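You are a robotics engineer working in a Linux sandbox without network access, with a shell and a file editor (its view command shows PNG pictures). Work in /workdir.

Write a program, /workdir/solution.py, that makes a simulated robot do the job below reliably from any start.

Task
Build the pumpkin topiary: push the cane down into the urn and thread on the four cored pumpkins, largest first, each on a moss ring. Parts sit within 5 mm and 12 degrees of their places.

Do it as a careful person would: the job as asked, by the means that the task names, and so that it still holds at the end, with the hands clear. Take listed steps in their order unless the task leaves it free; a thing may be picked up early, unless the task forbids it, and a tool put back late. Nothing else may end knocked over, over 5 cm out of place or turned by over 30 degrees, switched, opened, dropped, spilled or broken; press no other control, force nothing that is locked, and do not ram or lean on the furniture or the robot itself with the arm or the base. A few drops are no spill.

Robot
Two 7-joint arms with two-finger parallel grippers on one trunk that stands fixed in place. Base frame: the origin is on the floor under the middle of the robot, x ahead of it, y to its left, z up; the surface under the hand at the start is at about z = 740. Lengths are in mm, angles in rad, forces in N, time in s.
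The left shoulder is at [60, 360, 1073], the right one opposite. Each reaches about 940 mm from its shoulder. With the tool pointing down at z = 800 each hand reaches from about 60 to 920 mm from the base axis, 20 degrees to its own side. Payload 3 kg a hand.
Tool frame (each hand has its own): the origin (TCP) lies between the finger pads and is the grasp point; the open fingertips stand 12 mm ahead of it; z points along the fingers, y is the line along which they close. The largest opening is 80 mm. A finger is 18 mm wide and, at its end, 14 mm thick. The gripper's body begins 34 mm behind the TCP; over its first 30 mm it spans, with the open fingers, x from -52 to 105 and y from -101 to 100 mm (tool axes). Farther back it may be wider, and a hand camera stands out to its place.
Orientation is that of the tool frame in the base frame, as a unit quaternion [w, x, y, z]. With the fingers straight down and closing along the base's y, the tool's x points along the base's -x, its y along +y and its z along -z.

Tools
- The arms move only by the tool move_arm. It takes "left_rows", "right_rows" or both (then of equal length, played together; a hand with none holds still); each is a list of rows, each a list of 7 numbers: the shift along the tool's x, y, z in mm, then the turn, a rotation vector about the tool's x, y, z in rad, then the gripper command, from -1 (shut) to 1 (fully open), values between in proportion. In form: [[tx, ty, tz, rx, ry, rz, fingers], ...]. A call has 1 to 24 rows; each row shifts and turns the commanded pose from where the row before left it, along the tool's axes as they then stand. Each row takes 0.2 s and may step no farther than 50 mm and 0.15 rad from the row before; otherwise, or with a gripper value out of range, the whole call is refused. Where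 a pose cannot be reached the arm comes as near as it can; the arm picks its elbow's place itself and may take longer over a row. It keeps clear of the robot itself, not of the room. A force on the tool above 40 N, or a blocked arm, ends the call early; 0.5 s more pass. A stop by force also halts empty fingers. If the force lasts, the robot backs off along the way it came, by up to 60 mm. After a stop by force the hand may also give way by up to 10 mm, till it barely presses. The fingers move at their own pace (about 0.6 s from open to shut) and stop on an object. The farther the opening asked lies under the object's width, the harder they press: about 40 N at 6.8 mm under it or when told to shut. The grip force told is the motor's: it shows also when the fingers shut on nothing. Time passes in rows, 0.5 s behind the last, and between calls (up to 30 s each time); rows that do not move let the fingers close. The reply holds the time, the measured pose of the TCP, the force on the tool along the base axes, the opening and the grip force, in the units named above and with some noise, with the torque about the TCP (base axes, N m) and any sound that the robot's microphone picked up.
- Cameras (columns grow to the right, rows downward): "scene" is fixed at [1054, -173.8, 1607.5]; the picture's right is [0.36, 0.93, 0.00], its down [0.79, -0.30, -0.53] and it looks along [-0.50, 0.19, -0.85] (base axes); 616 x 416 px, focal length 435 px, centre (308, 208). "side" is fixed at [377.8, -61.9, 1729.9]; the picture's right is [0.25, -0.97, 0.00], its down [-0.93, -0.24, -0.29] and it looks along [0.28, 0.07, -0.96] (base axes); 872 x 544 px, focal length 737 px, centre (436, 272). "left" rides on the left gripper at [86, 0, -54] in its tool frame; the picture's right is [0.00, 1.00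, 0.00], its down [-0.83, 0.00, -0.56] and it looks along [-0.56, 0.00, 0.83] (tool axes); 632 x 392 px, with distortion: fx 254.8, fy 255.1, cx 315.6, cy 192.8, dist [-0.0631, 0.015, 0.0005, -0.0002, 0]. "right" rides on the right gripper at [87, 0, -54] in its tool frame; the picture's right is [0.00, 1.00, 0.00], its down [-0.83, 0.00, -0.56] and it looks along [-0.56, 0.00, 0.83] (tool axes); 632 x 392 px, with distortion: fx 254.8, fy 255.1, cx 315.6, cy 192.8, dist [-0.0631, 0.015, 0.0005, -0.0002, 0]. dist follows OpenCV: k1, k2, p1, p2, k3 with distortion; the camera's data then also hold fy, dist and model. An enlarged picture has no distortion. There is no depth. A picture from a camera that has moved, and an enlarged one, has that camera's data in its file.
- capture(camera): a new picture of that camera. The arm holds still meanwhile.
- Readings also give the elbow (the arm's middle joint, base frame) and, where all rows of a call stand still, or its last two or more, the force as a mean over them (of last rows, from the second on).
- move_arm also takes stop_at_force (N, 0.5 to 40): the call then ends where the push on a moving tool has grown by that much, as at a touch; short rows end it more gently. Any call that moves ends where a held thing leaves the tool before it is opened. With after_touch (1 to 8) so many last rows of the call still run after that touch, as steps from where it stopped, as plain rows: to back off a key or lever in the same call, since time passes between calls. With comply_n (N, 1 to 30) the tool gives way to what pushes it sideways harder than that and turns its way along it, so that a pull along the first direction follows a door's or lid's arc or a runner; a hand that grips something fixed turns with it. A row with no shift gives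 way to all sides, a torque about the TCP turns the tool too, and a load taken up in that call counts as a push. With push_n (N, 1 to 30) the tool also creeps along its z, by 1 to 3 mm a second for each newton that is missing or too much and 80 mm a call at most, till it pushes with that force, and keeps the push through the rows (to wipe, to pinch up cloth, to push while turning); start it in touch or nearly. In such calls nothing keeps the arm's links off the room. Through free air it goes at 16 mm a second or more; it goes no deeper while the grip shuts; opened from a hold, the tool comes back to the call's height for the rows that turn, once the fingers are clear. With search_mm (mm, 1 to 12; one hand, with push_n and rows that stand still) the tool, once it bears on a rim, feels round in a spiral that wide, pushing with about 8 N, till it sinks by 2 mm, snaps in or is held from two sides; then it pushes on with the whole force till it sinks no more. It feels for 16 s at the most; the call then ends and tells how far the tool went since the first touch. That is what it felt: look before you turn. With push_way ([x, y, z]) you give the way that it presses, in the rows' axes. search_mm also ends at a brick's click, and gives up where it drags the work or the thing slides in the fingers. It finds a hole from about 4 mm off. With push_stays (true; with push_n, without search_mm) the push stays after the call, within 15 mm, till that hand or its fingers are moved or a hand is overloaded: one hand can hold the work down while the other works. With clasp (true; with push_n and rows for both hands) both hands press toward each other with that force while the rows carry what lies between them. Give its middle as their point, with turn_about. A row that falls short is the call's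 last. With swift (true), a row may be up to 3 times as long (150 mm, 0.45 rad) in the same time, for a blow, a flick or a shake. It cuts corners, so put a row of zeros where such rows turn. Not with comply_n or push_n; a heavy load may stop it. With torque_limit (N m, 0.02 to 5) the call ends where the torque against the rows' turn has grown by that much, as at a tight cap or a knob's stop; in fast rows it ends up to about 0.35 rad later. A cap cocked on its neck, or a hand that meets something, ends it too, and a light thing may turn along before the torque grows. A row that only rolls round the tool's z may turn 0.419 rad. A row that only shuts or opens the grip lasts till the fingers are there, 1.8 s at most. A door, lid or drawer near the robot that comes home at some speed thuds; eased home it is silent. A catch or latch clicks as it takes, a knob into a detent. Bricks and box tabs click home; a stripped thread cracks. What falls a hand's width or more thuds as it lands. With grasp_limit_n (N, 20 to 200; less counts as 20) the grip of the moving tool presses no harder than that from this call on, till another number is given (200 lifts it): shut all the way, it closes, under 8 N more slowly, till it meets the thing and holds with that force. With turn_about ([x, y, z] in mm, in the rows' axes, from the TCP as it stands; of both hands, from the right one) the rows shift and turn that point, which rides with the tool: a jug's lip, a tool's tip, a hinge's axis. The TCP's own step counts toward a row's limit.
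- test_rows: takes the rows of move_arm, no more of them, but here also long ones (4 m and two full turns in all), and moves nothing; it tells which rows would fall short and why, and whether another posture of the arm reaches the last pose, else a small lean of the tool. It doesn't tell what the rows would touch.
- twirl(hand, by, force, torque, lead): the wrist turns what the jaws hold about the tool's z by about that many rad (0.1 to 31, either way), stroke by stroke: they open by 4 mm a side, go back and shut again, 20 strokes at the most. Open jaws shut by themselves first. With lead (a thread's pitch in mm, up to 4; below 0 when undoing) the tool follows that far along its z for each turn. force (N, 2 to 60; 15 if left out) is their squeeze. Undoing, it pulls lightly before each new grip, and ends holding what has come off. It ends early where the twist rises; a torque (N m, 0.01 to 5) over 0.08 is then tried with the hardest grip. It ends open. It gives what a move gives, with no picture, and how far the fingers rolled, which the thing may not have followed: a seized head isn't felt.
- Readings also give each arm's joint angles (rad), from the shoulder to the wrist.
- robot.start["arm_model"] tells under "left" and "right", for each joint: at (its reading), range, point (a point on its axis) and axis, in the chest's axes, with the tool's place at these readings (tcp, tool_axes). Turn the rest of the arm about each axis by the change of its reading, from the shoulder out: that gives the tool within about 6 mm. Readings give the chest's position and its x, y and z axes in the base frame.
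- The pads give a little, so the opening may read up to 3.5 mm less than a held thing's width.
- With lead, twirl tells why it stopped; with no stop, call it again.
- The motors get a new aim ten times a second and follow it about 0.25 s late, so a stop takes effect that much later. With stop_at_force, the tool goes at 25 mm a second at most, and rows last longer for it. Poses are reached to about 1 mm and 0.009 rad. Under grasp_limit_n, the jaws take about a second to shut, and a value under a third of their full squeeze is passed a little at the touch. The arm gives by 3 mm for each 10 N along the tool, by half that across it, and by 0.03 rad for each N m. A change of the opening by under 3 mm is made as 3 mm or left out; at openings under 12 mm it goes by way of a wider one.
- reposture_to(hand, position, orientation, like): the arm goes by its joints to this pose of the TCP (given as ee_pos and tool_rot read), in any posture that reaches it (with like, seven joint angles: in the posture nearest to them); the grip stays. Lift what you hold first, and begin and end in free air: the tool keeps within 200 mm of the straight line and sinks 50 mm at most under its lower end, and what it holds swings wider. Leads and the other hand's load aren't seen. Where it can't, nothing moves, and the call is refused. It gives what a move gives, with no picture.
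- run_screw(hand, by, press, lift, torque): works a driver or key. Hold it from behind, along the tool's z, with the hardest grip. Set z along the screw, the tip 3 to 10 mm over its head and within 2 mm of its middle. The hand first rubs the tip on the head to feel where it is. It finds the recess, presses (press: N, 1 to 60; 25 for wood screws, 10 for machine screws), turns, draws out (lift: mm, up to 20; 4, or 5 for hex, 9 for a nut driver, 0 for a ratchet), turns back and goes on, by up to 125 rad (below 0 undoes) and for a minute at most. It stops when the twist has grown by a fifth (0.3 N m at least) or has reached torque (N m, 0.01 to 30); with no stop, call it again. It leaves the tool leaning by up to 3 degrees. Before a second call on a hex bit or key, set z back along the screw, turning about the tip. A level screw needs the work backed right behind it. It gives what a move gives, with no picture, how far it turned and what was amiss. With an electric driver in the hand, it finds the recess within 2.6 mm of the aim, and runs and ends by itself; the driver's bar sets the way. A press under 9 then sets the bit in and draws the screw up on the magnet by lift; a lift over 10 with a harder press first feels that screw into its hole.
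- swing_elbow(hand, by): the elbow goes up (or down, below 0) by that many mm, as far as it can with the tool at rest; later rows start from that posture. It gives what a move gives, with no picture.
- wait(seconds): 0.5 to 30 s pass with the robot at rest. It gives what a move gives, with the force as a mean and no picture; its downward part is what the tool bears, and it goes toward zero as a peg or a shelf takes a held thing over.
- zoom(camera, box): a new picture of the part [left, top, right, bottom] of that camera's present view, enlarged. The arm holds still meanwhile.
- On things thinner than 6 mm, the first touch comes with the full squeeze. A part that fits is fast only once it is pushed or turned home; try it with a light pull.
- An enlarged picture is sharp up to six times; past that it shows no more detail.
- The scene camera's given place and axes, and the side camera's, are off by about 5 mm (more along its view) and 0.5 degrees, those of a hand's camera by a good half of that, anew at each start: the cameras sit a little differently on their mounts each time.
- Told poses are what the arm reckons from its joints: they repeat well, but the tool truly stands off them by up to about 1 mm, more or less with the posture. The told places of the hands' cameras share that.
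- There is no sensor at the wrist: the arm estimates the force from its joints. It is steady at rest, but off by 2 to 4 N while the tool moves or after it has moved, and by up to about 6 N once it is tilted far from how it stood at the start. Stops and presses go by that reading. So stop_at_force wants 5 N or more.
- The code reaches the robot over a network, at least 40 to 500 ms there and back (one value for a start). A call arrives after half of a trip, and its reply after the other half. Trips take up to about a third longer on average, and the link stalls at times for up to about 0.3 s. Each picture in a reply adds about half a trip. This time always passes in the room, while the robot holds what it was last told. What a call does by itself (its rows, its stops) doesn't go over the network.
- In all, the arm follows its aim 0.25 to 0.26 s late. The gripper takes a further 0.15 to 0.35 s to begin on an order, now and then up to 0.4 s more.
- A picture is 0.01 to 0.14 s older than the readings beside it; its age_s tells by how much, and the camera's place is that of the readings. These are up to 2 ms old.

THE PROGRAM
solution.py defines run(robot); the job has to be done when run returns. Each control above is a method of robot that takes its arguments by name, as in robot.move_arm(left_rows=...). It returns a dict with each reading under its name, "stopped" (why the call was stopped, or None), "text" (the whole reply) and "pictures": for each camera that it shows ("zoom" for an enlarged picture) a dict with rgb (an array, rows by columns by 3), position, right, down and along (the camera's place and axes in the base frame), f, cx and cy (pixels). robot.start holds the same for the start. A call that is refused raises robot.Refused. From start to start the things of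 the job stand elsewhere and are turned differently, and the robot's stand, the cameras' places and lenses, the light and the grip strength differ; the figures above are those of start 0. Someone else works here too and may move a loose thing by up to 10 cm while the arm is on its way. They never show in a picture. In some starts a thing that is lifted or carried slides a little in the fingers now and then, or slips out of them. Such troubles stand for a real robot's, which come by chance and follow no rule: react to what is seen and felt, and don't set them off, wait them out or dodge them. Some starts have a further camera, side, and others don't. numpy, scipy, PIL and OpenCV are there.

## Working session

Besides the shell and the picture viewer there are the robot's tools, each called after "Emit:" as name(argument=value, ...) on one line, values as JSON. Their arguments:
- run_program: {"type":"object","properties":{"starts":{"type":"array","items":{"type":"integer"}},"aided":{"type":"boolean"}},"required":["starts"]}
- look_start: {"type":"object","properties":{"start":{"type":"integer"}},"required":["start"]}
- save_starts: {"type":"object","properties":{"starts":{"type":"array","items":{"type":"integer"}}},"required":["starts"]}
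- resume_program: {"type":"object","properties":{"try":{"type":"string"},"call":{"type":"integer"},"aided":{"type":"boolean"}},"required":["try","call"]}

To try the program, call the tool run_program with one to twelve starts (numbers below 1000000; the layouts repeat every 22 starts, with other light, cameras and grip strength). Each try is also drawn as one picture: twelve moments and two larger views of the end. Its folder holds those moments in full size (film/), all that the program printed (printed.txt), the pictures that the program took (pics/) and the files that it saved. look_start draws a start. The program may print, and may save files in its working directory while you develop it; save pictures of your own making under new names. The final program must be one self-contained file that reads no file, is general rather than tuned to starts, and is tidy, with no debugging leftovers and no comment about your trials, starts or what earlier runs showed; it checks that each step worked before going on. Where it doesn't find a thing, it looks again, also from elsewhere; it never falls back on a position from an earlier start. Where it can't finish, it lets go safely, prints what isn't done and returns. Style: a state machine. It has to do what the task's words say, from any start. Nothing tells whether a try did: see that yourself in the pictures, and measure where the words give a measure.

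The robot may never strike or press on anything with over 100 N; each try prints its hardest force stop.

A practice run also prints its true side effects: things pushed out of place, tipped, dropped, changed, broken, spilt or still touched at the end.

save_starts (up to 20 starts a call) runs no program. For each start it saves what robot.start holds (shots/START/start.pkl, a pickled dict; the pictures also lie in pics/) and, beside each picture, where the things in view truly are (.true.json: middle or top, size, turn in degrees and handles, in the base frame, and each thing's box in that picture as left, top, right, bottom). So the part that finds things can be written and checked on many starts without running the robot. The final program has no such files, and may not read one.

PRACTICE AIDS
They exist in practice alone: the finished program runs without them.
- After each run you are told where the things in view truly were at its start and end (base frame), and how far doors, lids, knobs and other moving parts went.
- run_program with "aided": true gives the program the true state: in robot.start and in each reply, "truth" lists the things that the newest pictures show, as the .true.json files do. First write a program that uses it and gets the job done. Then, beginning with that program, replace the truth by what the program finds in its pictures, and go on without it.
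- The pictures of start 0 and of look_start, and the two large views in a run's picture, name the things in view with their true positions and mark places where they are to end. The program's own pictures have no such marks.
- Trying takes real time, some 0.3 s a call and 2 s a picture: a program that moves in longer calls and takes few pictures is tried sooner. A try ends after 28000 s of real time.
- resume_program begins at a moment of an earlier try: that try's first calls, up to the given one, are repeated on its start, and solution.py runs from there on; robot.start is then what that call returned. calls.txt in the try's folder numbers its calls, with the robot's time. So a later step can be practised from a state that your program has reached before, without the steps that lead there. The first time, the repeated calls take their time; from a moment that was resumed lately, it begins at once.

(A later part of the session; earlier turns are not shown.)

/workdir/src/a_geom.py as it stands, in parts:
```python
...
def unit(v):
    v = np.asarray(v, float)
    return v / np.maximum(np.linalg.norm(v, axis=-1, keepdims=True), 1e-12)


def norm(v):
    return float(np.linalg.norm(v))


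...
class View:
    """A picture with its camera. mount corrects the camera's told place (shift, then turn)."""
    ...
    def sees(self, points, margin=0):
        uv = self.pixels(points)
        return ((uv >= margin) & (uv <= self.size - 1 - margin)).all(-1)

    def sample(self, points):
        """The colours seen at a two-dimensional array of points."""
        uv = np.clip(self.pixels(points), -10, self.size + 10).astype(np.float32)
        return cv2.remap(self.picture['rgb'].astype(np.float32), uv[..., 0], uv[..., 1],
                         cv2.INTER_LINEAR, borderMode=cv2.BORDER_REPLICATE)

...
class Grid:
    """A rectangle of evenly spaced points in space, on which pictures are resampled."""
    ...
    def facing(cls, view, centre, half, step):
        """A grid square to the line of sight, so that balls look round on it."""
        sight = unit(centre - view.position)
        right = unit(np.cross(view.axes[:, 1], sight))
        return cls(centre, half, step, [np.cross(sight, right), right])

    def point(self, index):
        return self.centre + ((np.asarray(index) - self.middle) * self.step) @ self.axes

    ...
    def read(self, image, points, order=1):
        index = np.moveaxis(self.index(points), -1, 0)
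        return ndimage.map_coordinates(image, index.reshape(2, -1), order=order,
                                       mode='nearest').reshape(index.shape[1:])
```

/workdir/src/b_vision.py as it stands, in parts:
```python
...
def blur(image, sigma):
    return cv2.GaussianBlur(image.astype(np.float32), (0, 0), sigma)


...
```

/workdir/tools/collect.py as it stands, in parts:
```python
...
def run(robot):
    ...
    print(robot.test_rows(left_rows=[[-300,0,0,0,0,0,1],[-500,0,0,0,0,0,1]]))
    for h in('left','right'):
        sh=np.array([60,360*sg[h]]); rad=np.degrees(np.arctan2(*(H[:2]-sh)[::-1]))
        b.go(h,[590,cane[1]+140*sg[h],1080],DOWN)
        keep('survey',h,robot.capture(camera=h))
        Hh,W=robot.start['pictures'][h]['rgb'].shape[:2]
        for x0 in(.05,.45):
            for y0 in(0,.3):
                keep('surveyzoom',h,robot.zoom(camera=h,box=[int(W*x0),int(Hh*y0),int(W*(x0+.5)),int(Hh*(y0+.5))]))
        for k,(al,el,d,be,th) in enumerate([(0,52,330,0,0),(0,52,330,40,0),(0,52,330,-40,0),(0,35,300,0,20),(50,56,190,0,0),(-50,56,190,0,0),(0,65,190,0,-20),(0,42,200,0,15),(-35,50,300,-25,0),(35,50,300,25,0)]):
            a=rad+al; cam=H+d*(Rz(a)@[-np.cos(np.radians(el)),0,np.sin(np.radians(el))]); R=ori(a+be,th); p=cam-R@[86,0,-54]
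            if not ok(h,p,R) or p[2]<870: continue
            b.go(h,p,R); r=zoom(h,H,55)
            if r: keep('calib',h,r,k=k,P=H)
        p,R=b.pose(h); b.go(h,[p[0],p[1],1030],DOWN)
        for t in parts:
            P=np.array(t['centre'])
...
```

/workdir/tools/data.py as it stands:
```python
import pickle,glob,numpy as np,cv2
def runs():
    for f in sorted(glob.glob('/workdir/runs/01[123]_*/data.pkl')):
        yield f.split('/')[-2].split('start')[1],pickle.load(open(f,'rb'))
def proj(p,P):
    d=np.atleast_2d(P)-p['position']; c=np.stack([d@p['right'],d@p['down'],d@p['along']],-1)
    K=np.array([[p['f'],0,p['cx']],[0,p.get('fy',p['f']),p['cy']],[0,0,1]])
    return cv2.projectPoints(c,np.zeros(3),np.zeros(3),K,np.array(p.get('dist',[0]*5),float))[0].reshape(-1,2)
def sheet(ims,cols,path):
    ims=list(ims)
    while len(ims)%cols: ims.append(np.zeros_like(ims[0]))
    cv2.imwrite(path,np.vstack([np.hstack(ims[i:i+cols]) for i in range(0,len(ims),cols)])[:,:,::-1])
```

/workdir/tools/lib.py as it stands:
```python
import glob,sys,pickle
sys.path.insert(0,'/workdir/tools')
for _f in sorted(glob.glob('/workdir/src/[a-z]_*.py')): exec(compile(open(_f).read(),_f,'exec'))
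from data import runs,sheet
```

View /workdir/view/a.png

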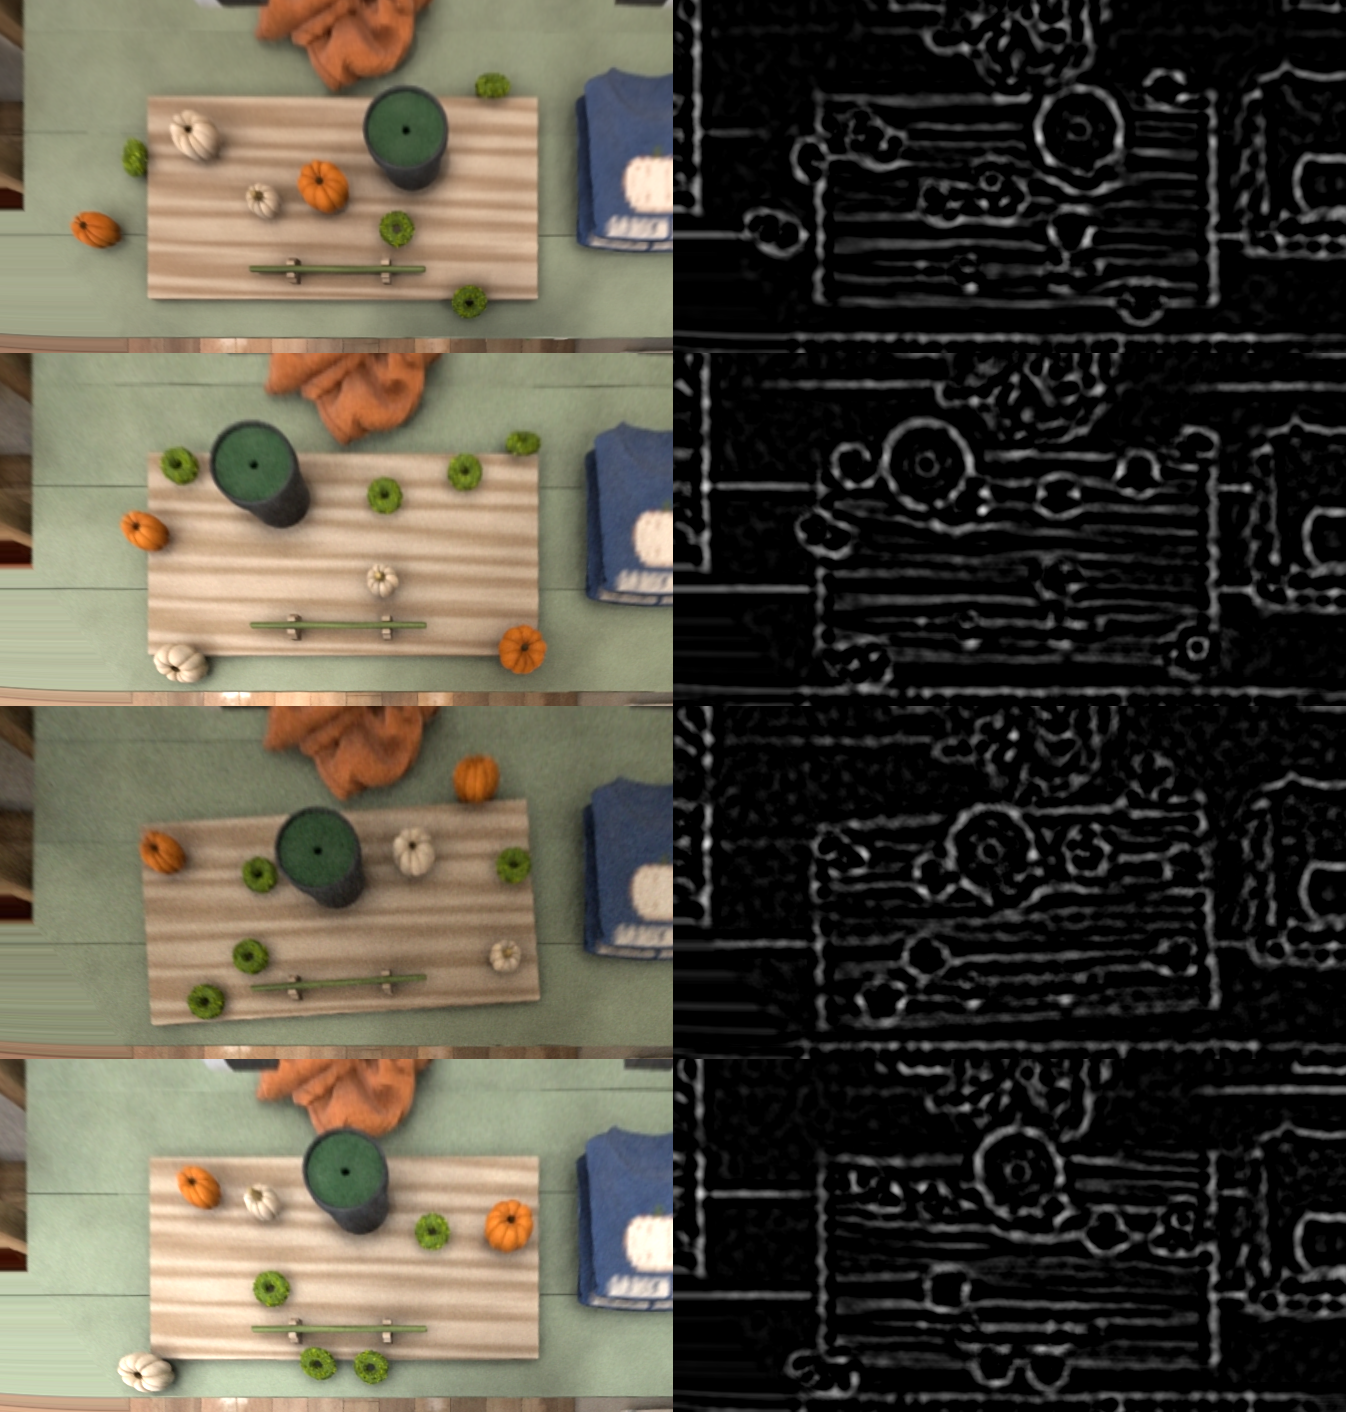

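```bash
cd /workdir; cat > /tmp/a.py <<'E'
exec(open('/workdir/tools/lib.py').read())
M=pickle.load(open('/workdir/tools/mounts.pkl','rb'))
ims=[]
for s,d in runs():
    if s not in('18','3','8','59'): continue
    for h in('right',):
        sh=[x for x in d['shots'] if x['tag']=='survey' and x['hand']==h][0]
        cy=[t for t in d['truth'] if 'cane' in t['name']][0]['centre'][1]
        v=View(sh['pic'],M[s,h]); g=Grid([730,cy,770],[220,420],1.25)
        rgb=v.sample(g.points)
        best=np.zeros(g.shape)
        for x in d['shots']:
            if x['tag']=='surveyzoom' and x['hand']==h:
                z=View(x['pic'],M[s,h]); m=z.sees(g.points,2); rgb[m]=z.sample(g.points)[m]*np.median(v.sample(g.points)[m]/(z.sample(g.points)[m]+1),axis=0)
        lg=np.log(np.stack([blur(rgb[...,i],.7) for i in range(3)],-1)+4); a=lg[...,0]-lg[...,1]; b=lg[...,1]-lg[...,2]
        L=lg.mean(-1); 
        pale=(abs(a-.08)<.25)&(abs(b-.15)<.25)&(L>np.median(L)-.45)
        pale=ndimage.binary_erosion(ndimage.binary_fill_holes(pale)&ndimage.binary_closing(pale,iterations=3),iterations=2)
        gx,gy=np.gradient(L); mag=np.hypot(gx,gy); k=np.minimum(mag,.06)/(mag+1e-9)*pale; gx*=k; gy*=k
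        A,B,C=[blur(q,7) for q in(gx*gx,gx*gy,gy*gy)]
        e=np.sqrt(np.maximum((A+C)/2-np.sqrt(((A-C)/2)**2+B*B),0))
        ims.append(np.clip(rgb*1.3,0,255).astype(np.uint8)[::-1,::-1])
        ims.append(np.repeat(np.clip(e*8000,0,255).astype(np.uint8)[::-1,::-1,None],3,-1))
sheet(ims,2,'/workdir/view/a.png')
E
python3 /tmp/a.py
```

```text
(no output)
```

View /workdir/view/a.png

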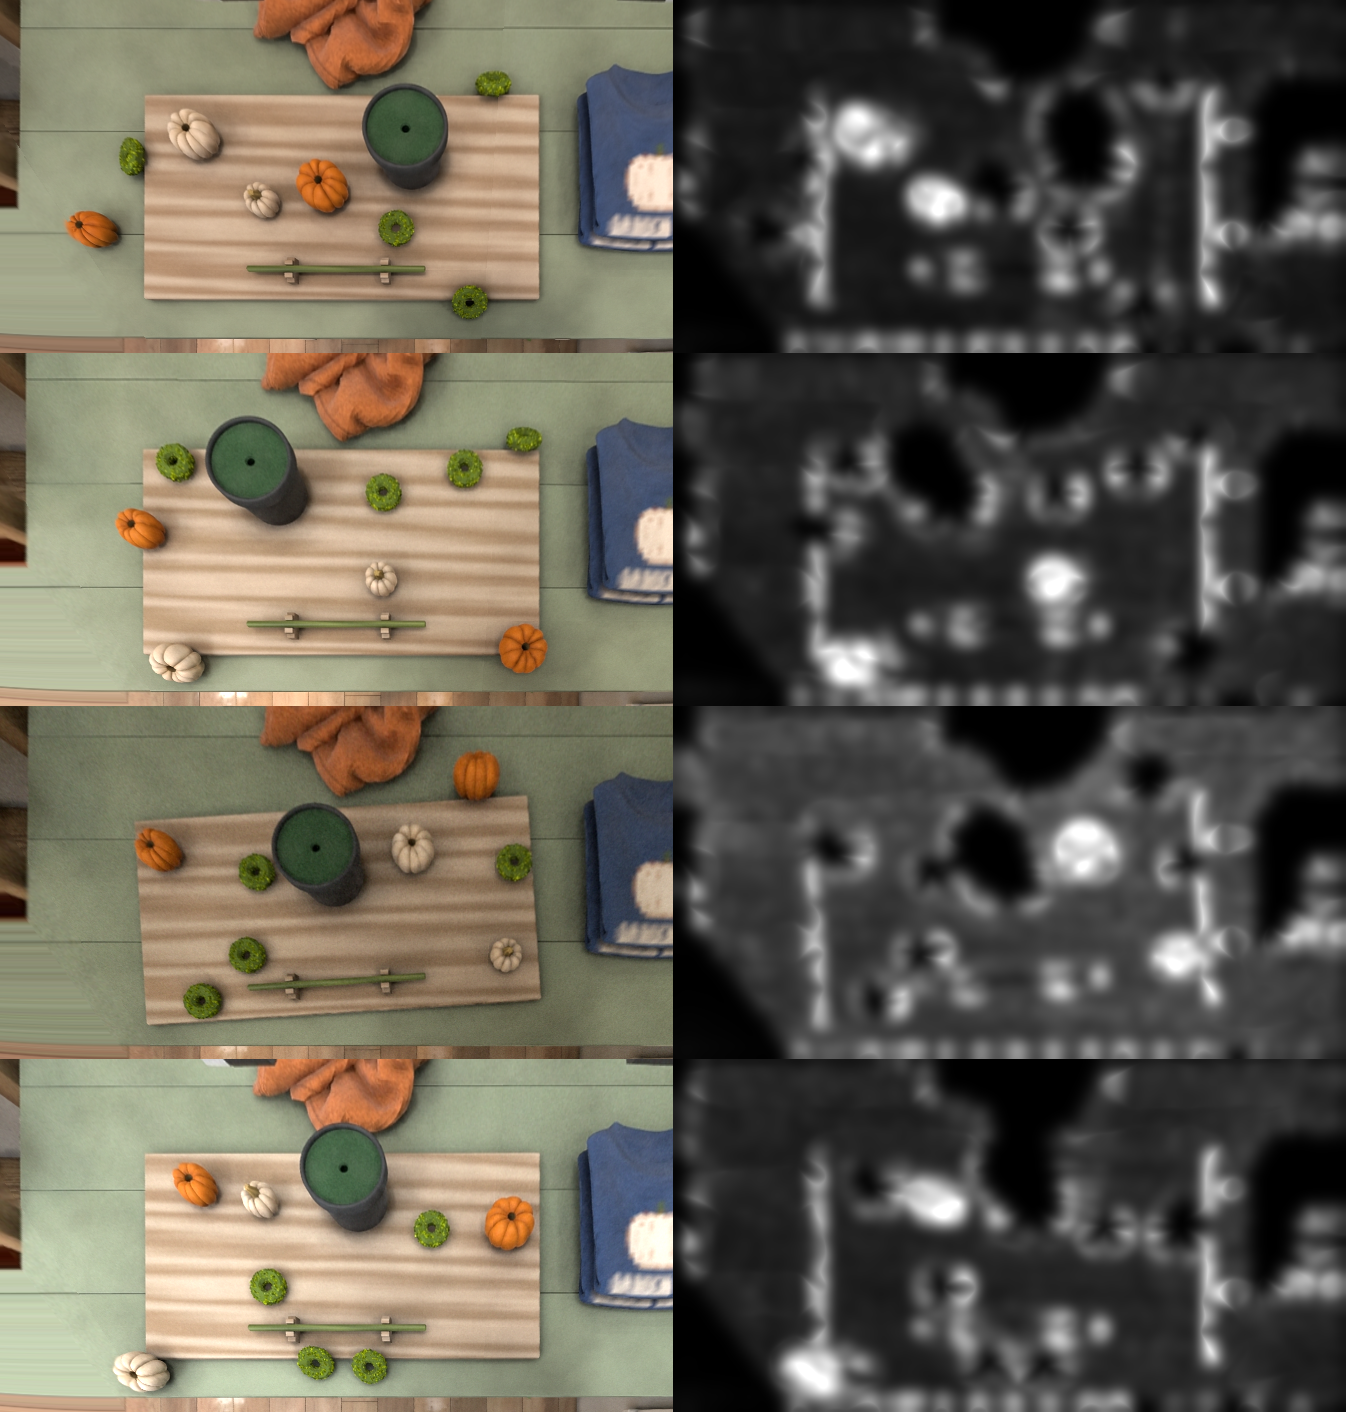

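```bash
cd /workdir; cat > /tmp/a.py <<'E'
exec(open('/workdir/tools/lib.py').read())
M=pickle.load(open('/workdir/tools/mounts.pkl','rb'))
ims=[]
for s,d in runs():
    if s not in('3','59','50'): continue
    for sh in d['shots']:
        if sh['tag']=='part' and sh['thing']['name'][:2] in('me','st'):
            v=View(sh['pic'],M[s,sh['hand']]); g=Grid.facing(v,np.array(sh['thing']['centre']),38,.35)
            rgb=v.sample(g.points); ims.append(np.clip(rgb*220/np.percentile(rgb,98),0,255).astype(np.uint8))
            if len(ims)%6 in (1,3): pass
            lg=np.log(np.stack([blur(rgb[...,i],1.5) for i in range(3)],-1)+4)
            if len(ims)%3==2:
                G=np.sqrt(sum(q**2 for q in np.gradient(lg.mean(-1))))
                ims.append(np.repeat(np.clip(G*6000,0,255).astype(np.uint8)[...,None],3,-1))
sheet(ims,6,'/workdir/view/a.png')
E
python3 /tmp/a.py
```

```text
(no output)
```

View /workdir/view/a.png

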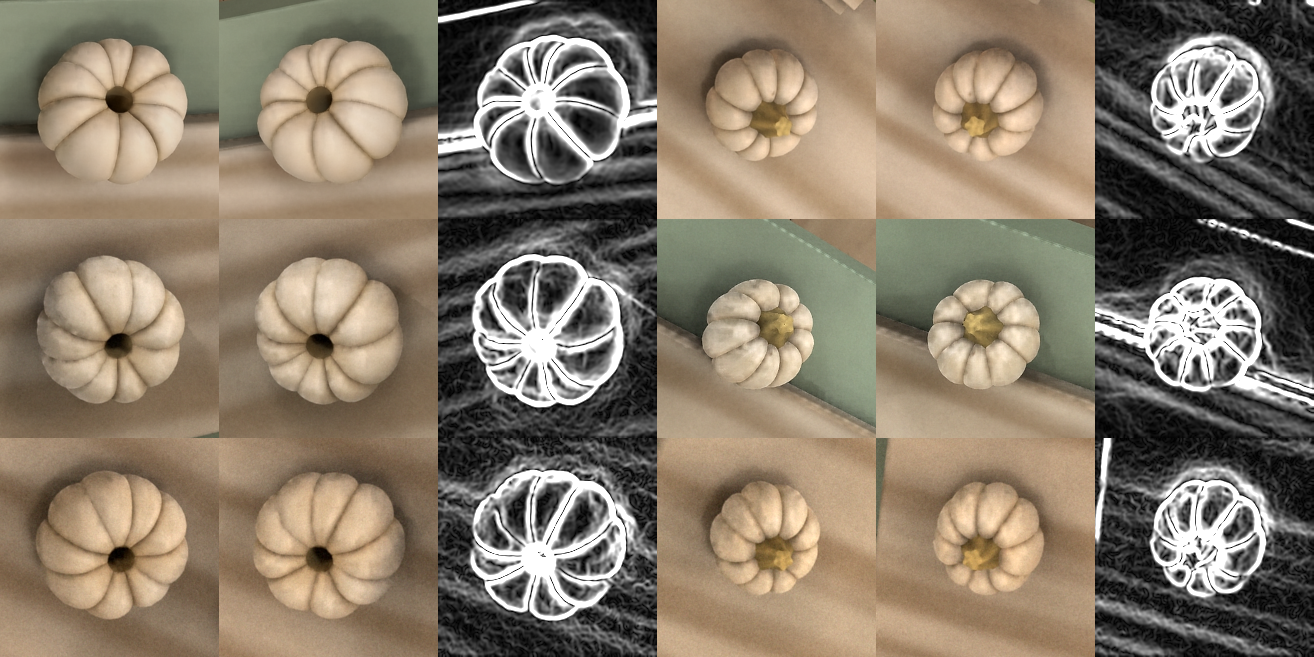

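```bash
cd /workdir; cat > src/c_parts.py <<'E'
# ---------------------------------------------------------------------------------------------
# Rings and pumpkins in close-up pictures
# ---------------------------------------------------------------------------------------------

def log_colours(rgb, sigma):
    """Brightness, redness (red over green) and yellowness (green over blue), as logarithms."""
    red, green, blue = np.moveaxis(np.log(blur(rgb, sigma) + 4.0), -1, 0)
    return (red + green + blue) / 3, red - green, green - blue


def ramp(x, low, high):
    return np.clip((x - low) / (high - low), 0, 1)


def colour_share(colour, redness, yellowness):
    """How surely each pixel has the colour of the moss or of the orange pumpkins."""
    if colour == 'green':
        return ramp(yellowness - 0.5 * redness, 0.45, 0.8) * ramp(redness, 0.25, 0.1)
    return ramp(yellowness, 0.5, 0.85) * ramp(redness, 0.22, 0.4)


def closed_path(gain):
    """The smooth closed path with the most gain through a table of angles by radii."""
    count, radii = gain.shape
    jumps = np.arange(-3, 4)
    reach = np.clip(np.arange(radii)[:, None] + jumps, 0, radii - 1)
    total, came = np.zeros(radii), []
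    for i in range(2 * count):
        options = total[reach] - 0.035 * jumps ** 2
        came.append(reach[np.arange(radii), options.argmax(1)])
        total = options.max(1) + gain[i % count]
    path = [total.argmax()]
    for step in came[:0:-1]:
        path.append(step[path[-1]])
    return np.roll(path[::-1][count // 2:count // 2 + count], count // 2)


@dataclass
class Outline:
    """A part as one picture shows it."""
    view: View
    middle: np.ndarray       # a point on the line of sight through the outline's middle
    normals: np.ndarray      # of planes through the camera that touch the outline
    edge: float              # the share of the outline that lies on a clear edge
    grooves: float           # how much the inside looks like a pumpkin's grooves
    hole: np.ndarray = None  # a point on the line of sight to the bore's mouth
    stem: np.ndarray = None  # the same for the stem


def trace_outline(view, guess, colour):
    """The outline of the part of this colour nearest to guess, or None."""
    grid = Grid.facing(view, guess, 56, 0.4)
    seen = view.sees(grid.points, 1)
    bright, redness, yellowness = log_colours(view.sample(grid.points), 1.0)
    if colour == 'white':
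        pale = (colour_share('green', redness, yellowness) + colour_share('orange', redness, yellowness) < 0.5)
        pale &= bright > np.median(bright[seen]) - 0.9
        shade = (bright - blur(bright, 5)) / 0.2
        lines = cv2.morphologyEx(bright, cv2.MORPH_BLACKHAT, cv2.getStructuringElement(cv2.MORPH_ELLIPSE, (11, 11)))
        body = ramp(lines, 0.06, 0.16) * ndimage.binary_erosion(pale, iterations=4)
    else:
        body = shade = colour_share(colour, redness, yellowness)
    off = np.linalg.norm(grid.points - guess, axis=-1)
    weight = blur(body * seen, 11 / grid.step) * np.exp(-(off / 60) ** 2)
    if weight.max() < (0.03 if colour == 'white' else 0.25):
        return None
    middle = np.array(np.unravel_index(weight.argmax(), grid.shape), float)
    slope = np.gradient(blur(shade, 0.7))
    angles = np.linspace(0, 2 * np.pi, 96, endpoint=False)
    ways = np.stack([np.cos(angles), np.sin(angles)], -1)
    radii = np.arange(13 if colour == 'white' else 7, 37, grid.step) / grid.step
    for _ in range(3):
        index = middle + ways[:, None] * radii[:, None]
        outward = sum(ndimage.map_coordinates(s, np.moveaxis(index, -1, 0), order=1) * w[:, None]
                      for s, w in zip(slope, ways.T))
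        gain = np.tanh((np.abs(outward) if colour == 'white' else -outward) / 0.15)
        path = closed_path(gain)
        line = index[np.arange(len(ways)), path]
        middle = (line.max(0) + line.min(0)) / 2
    if not view.sees(grid.point(line), 1).all():
        return None
    touching = grid.point(line[(line @ ways[::3].T).argmax(0)])
    along = (ways[::3] @ [[0, 1], [-1, 0]]) @ grid.axes
    normals = unit(np.cross(along, touching - view.position))
    normals *= np.sign((normals * (ways[::3] @ grid.axes)).sum(1))[:, None]
    inside = cv2.fillPoly(np.zeros(grid.shape, np.uint8), [line[:, ::-1].round().astype(np.int32)], 1) > 0
    inside = ndimage.binary_erosion(inside, iterations=4)
    outline = Outline(view, grid.point(middle), normals, float((gain[np.arange(len(ways)), path] > 0.3).mean()),
                      float(body[inside].mean()))
    outline.line = grid.point(line)
    if colour != 'green':
        dark = np.median(bright[inside]) - blur(bright, 3)
        olive = blur(yellowness, 3) - np.median(yellowness[inside]) if colour == 'white' else 0 * dark
        for name, image, least, areas in (('hole', dark, 0.55, (15, 130)), ('stem', olive, 0.3, (60, 400))):
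            image = image * inside
            labels = ndimage.label(image > max(0.55 * image.max(), 0.7 * least))[0]
            spot = np.argwhere(labels == labels.flat[image.argmax()])
            outline.__dict__[name + '_dbg'] = (round(float(image.max()), 2), round(len(spot) * grid.step ** 2))
            if image.max() > least and areas[0] < len(spot) * grid.step ** 2 < areas[1]:
                setattr(outline, name, grid.point(spot.mean(0)))
    return outline


E
cat > /tmp/a.py <<'E'
exec(open('/workdir/tools/lib.py').read())
M=pickle.load(open('/workdir/tools/mounts.pkl','rb'))
COL=dict(mo='green',la='orange',sm='orange',me='white',st='white')
import time
rng=np.random.default_rng(0); out=[]; ims={k:[] for k in COL}; t0=time.time()
for s,d in runs():
    for sh in d['shots']:
        if sh['tag']=='part':
            k=sh['thing']['name'][:2]; c=np.array(sh['thing']['centre'])
            v=View(sh['pic'],M[s,sh['hand']]); o=trace_outline(v,c+rng.normal(0,5,3),COL[k])
            g=Grid.facing(v,c,36,.6); rgb=v.sample(g.points); im=np.clip(rgb*220/np.percentile(rgb,98),0,255).astype(np.uint8)
            if o is None: print('none',s,k)
            else:
                def px(P):
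                    w=P-v.position; n=np.cross(*g.axes); P=v.position+w*((c-v.position)@n/(w@n))[...,None]
                    return g.index(P)[...,::-1].round().astype(np.int32)
                cv2.polylines(im,[px(o.line)],True,(255,0,255))
                if o.hole is not None: cv2.circle(im,tuple(px(o.hole)),2,(0,255,255),-1)
                if o.stem is not None: cv2.circle(im,tuple(px(o.stem)),2,(0,0,255),-1)
                cv2.putText(im,f'{o.edge:.2f} {o.grooves:.2f}',(0,10),0,.35,(255,255,0))
                if k!='mo': cv2.putText(im,f'{o.hole_dbg}{o.stem_dbg if COL[k]=="white" else ""}'.replace(' ','').replace('0.','.'),(0,117),0,.35,(255,255,0))
            ims[k].append(im)
print(time.time()-t0)
sheet(ims['me']+ims['st']+ims['la']+ims['sm'],12,'/workdir/view/a.png'); sheet(ims['mo'],12,'/workdir/view/b.png')
E
python3 /tmp/a.py
```

```text
11.351140975952148
```

View /workdir/view/a.png

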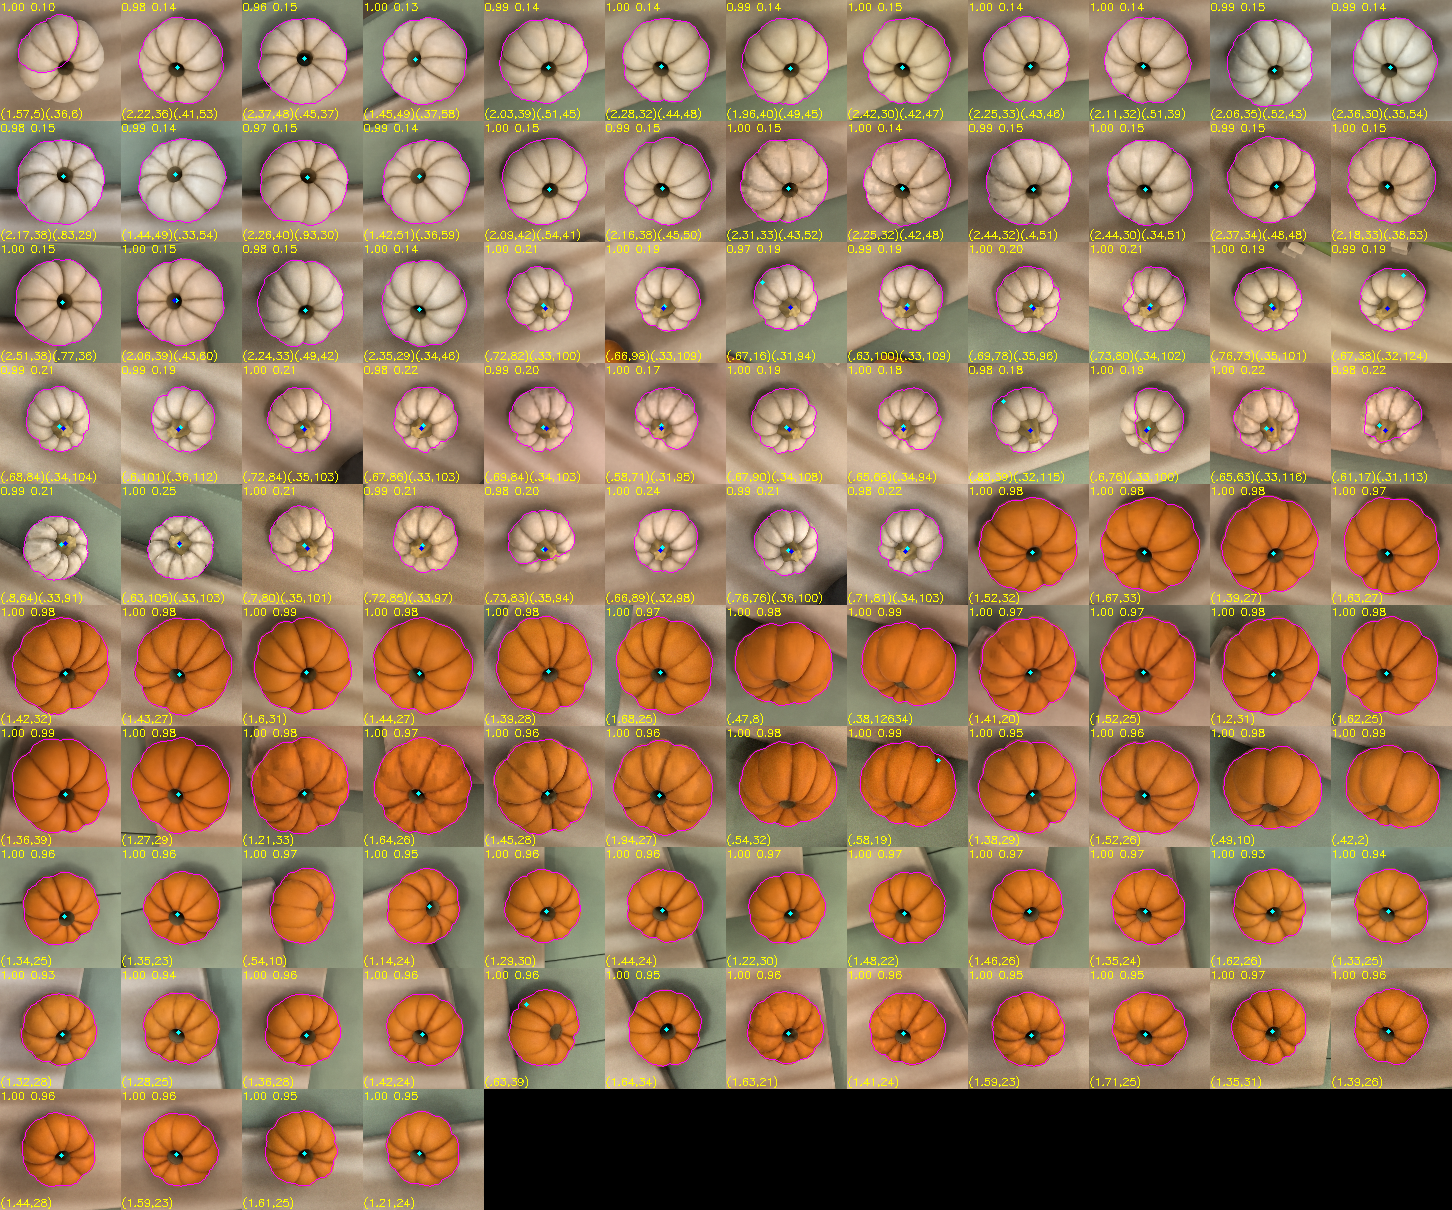

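```bash
cd /workdir; cat > src/c_parts.py <<'E'
# ---------------------------------------------------------------------------------------------
# Rings and pumpkins in close-up pictures
# ---------------------------------------------------------------------------------------------

@dataclass(frozen=True)
class Kind:
    name: str
    colour: str
    radius: float
    half: float              # half the body's height
    top: float = 0.0         # from the middle up to the bore's mouth, or to the stem
    bottom: float = 0.0      # from the middle down to the bore's mouth
    power: float = 1.7

    def extent(self, along):
        """How far the body reaches from its middle in a direction with this cosine to its axis."""
        along = np.minimum(np.abs(along), 1.0)
        across = np.sqrt(1 - along ** 2)
        return ((self.radius * across) ** self.power + (self.half * along) ** self.power) ** (1 / self.power)


RING = Kind('moss ring', 'green', 22.5, 7.5)
LARGE = Kind('large pumpkin', 'orange', 30.0, 19.5, 14.0, 16.0)
MEDIUM = Kind('medium pumpkin', 'white', 26.5, 17.5, 12.5, 14.0)
SMALL = Kind('small pumpkin', 'orange', 23.0, 15.5, 11.0, 12.5)
STEMMED = Kind('stemmed pumpkin', 'white', 20.0, 14.0, 14.0, 11.0)
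STACK = (RING, LARGE, RING, MEDIUM, RING, SMALL, RING, STEMMED)


def log_colours(rgb, sigma):
    """Brightness, redness (red over green) and yellowness (green over blue), as logarithms."""
    red, green, blue = np.moveaxis(np.log(blur(rgb, sigma) + 4.0), -1, 0)
    return (red + green + blue) / 3, red - green, green - blue


def ramp(x, low, high):
    return np.clip((x - low) / (high - low), 0, 1)


def disc(radius):
    return cv2.getStructuringElement(cv2.MORPH_ELLIPSE, (2 * round(radius) + 1,) * 2)


def colour_share(colour, redness, yellowness):
    """How surely each pixel has the colour of the moss or of the orange pumpkins."""
    if colour == 'green':
        return ramp(yellowness - 0.5 * redness, 0.45, 0.8) * ramp(redness, 0.25, 0.1)
    return ramp(yellowness, 0.5, 0.85) * ramp(redness, 0.22, 0.4)


def groove_share(grid, bright, redness, yellowness):
    """Thin dark lines on a pale ground: what tells a white pumpkin from the board."""
    vivid = colour_share('green', redness, yellowness) + colour_share('orange', redness, yellowness) > 0.5
    vivid = cv2.morphologyEx(vivid.astype(np.uint8), cv2.MORPH_OPEN, disc(2 / grid.step))
    lines = cv2.morphologyEx(bright, cv2.MORPH_BLACKHAT, disc(2 / grid.step))
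    pale = (cv2.dilate(vivid, disc(3 / grid.step)) == 0) & (bright + lines > np.median(bright) - 0.5)
    return ramp(lines, 0.06, 0.16) * pale


def closed_path(gain):
    """The smooth closed path with the most gain through a table of angles by radii."""
    count, radii = gain.shape
    jumps = np.arange(-3, 4)
    reach = np.clip(np.arange(radii)[:, None] + jumps, 0, radii - 1)
    total, came = np.zeros(radii), []
    for i in range(2 * count):
        options = total[reach] - 0.035 * jumps ** 2
        came.append(reach[np.arange(radii), options.argmax(1)])
        total = options.max(1) + gain[i % count]
    path = [total.argmax()]
    for step in came[:0:-1]:
        path.append(step[path[-1]])
    return np.roll(path[::-1][count // 2:count // 2 + count], count // 2)


def biggest_spot(mask, opening):
    """The pixels of the largest blob that a disc of this radius fits into."""
    labels, count = ndimage.label(cv2.morphologyEx(mask.astype(np.uint8), cv2.MORPH_OPEN, disc(opening)))
    return np.argwhere(labels == np.bincount(labels.ravel())[1:].argmax() + 1) if count else np.zeros((0, 2))


@dataclass
class Outline:
    """A part as one picture shows it."""
    view: View
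    middle: np.ndarray       # a point on the line of sight through the outline's middle
    normals: np.ndarray      # of planes through the camera that touch the outline
    hole: np.ndarray = None  # a point on the line of sight to the bore's mouth
    stem: np.ndarray = None  # the same for the stem


def trace_outline(view, guess, colour):
    """The outline of the part of this colour nearest to guess, or None."""
    grid = Grid.facing(view, guess, 56, 0.4)
    bright, redness, yellowness = log_colours(view.sample(grid.points), 1.0)
    white = colour == 'white'
    body = groove_share(grid, bright, redness, yellowness) if white else colour_share(colour, redness, yellowness)
    shade = (bright - blur(bright, 5)) / 0.2 if white else body
    off = np.linalg.norm(grid.points - guess, axis=-1)
    weight = blur(body * view.sees(grid.points, 1), 13 / grid.step) * np.exp(-(off / 60) ** 2)
    middle = np.array(np.unravel_index(weight.argmax(), grid.shape), float)

    slope = np.gradient(blur(shade, 0.7))
    angles = np.linspace(0, 2 * np.pi, 96, endpoint=False)
    ways = np.stack([np.cos(angles), np.sin(angles)], -1)
    radii = np.arange(12 if white else 6, 37, grid.step)
    for _ in range(3):
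        index = middle + ways[:, None] * radii[:, None] / grid.step
        outward = sum(ndimage.map_coordinates(s, np.moveaxis(index, -1, 0), order=1) * w[:, None]
                      for s, w in zip(slope, ways.T))
        edge = np.tanh((np.abs(outward) if white else -outward) / 0.15)
        path = np.arange(len(ways)), closed_path(edge * np.sqrt(radii / 20))
        line = index[path]
        middle = (line.max(0) + line.min(0)) / 2
    inside = cv2.fillPoly(np.zeros(grid.shape, np.uint8), [line[:, ::-1].round().astype(np.int32)], 1)
    inside = cv2.erode(inside, disc(1.5 / grid.step)) > 0
    if ((edge[path] > 0.3).mean() < 0.8 or not view.sees(grid.point(line), 1).all()
            or body[inside].mean() < (0.06 if white else 0.6)):
        return None

    ways = ways[::3]
    touching = grid.point(line[(line @ ways.T).argmax(0)])
    normals = unit(np.cross(ways[:, ::-1] * [-1, 1] @ grid.axes, touching - view.position))
    normals *= np.sign((normals * (ways @ grid.axes)).sum(1))[:, None]
    outline = Outline(view, grid.point(middle), normals)
    outline.line = grid.point(line)
    if colour != 'green':
        dark = np.median(bright[inside]) - bright
        spot = biggest_spot(inside & (dark > 0.6 if white else (redness < np.median(redness[inside]) - 0.22)), 1.6 / grid.step)
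        if 25 < len(spot) * grid.step ** 2 < 130 and (not white or dark[tuple(spot.T)].mean() > 1.0):
            outline.hole = grid.point(spot.mean(0))
        outline.dbg = (round(len(spot) * grid.step ** 2), round(float(dark[tuple(spot.T)].mean()), 2) if len(spot) else 0)
    if white and outline.hole is None:
        spot = biggest_spot(inside & (yellowness > np.median(yellowness[inside]) + 0.17), 1.6 / grid.step)
        outline.dbg += (round(len(spot) * grid.step ** 2),)
        if 45 < len(spot) * grid.step ** 2 < 300:
            outline.stem = grid.point(spot.mean(0))
    return outline


E
cat > /tmp/a.py <<'E'
exec(open('/workdir/tools/lib.py').read())
M=pickle.load(open('/workdir/tools/mounts.pkl','rb'))
COL=dict(mo='green',la='orange',sm='orange',me='white',st='white')
import time
rng=np.random.default_rng(0); out={}; ims={k:[] for k in COL}; t0=time.time()
for s,d in runs():
    for sh in d['shots']:
        if sh['tag']=='part':
            k=sh['thing']['name'][:2]; c=np.array(sh['thing']['centre'])
            v=View(sh['pic'],M[s,sh['hand']]); o=trace_outline(v,c+rng.normal(0,5,3),COL[k])
            g=Grid.facing(v,c,36,.6); rgb=v.sample(g.points); im=np.clip(rgb*220/np.percentile(rgb,98),0,255).astype(np.uint8)
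            if o is None: print('none',s,k)
            else:
                def px(P):
                    w=P-v.position; n=np.cross(*g.axes); P=v.position+w*((c-v.position)@n/(w@n))[...,None]
                    return g.index(P)[...,::-1].round().astype(np.int32)
                cv2.polylines(im,[px(o.line)],True,(255,0,255))
                if o.hole is not None: cv2.circle(im,tuple(px(o.hole)),2,(0,255,255),-1)
                if o.stem is not None: cv2.circle(im,tuple(px(o.stem)),2,(0,0,255),-1)
                if k!='mo': cv2.putText(im,f'{o.dbg}',(0,117),0,.35,(255,255,0))
            ims[k].append(im)
print(time.time()-t0)
sheet(ims['me']+ims['st']+ims['la'][:20]+ims['sm'][:4]+ims['mo'][::4],12,'/workdir/view/a.png')
E
python3 /tmp/a.py
```

```text
8.120276689529419
```

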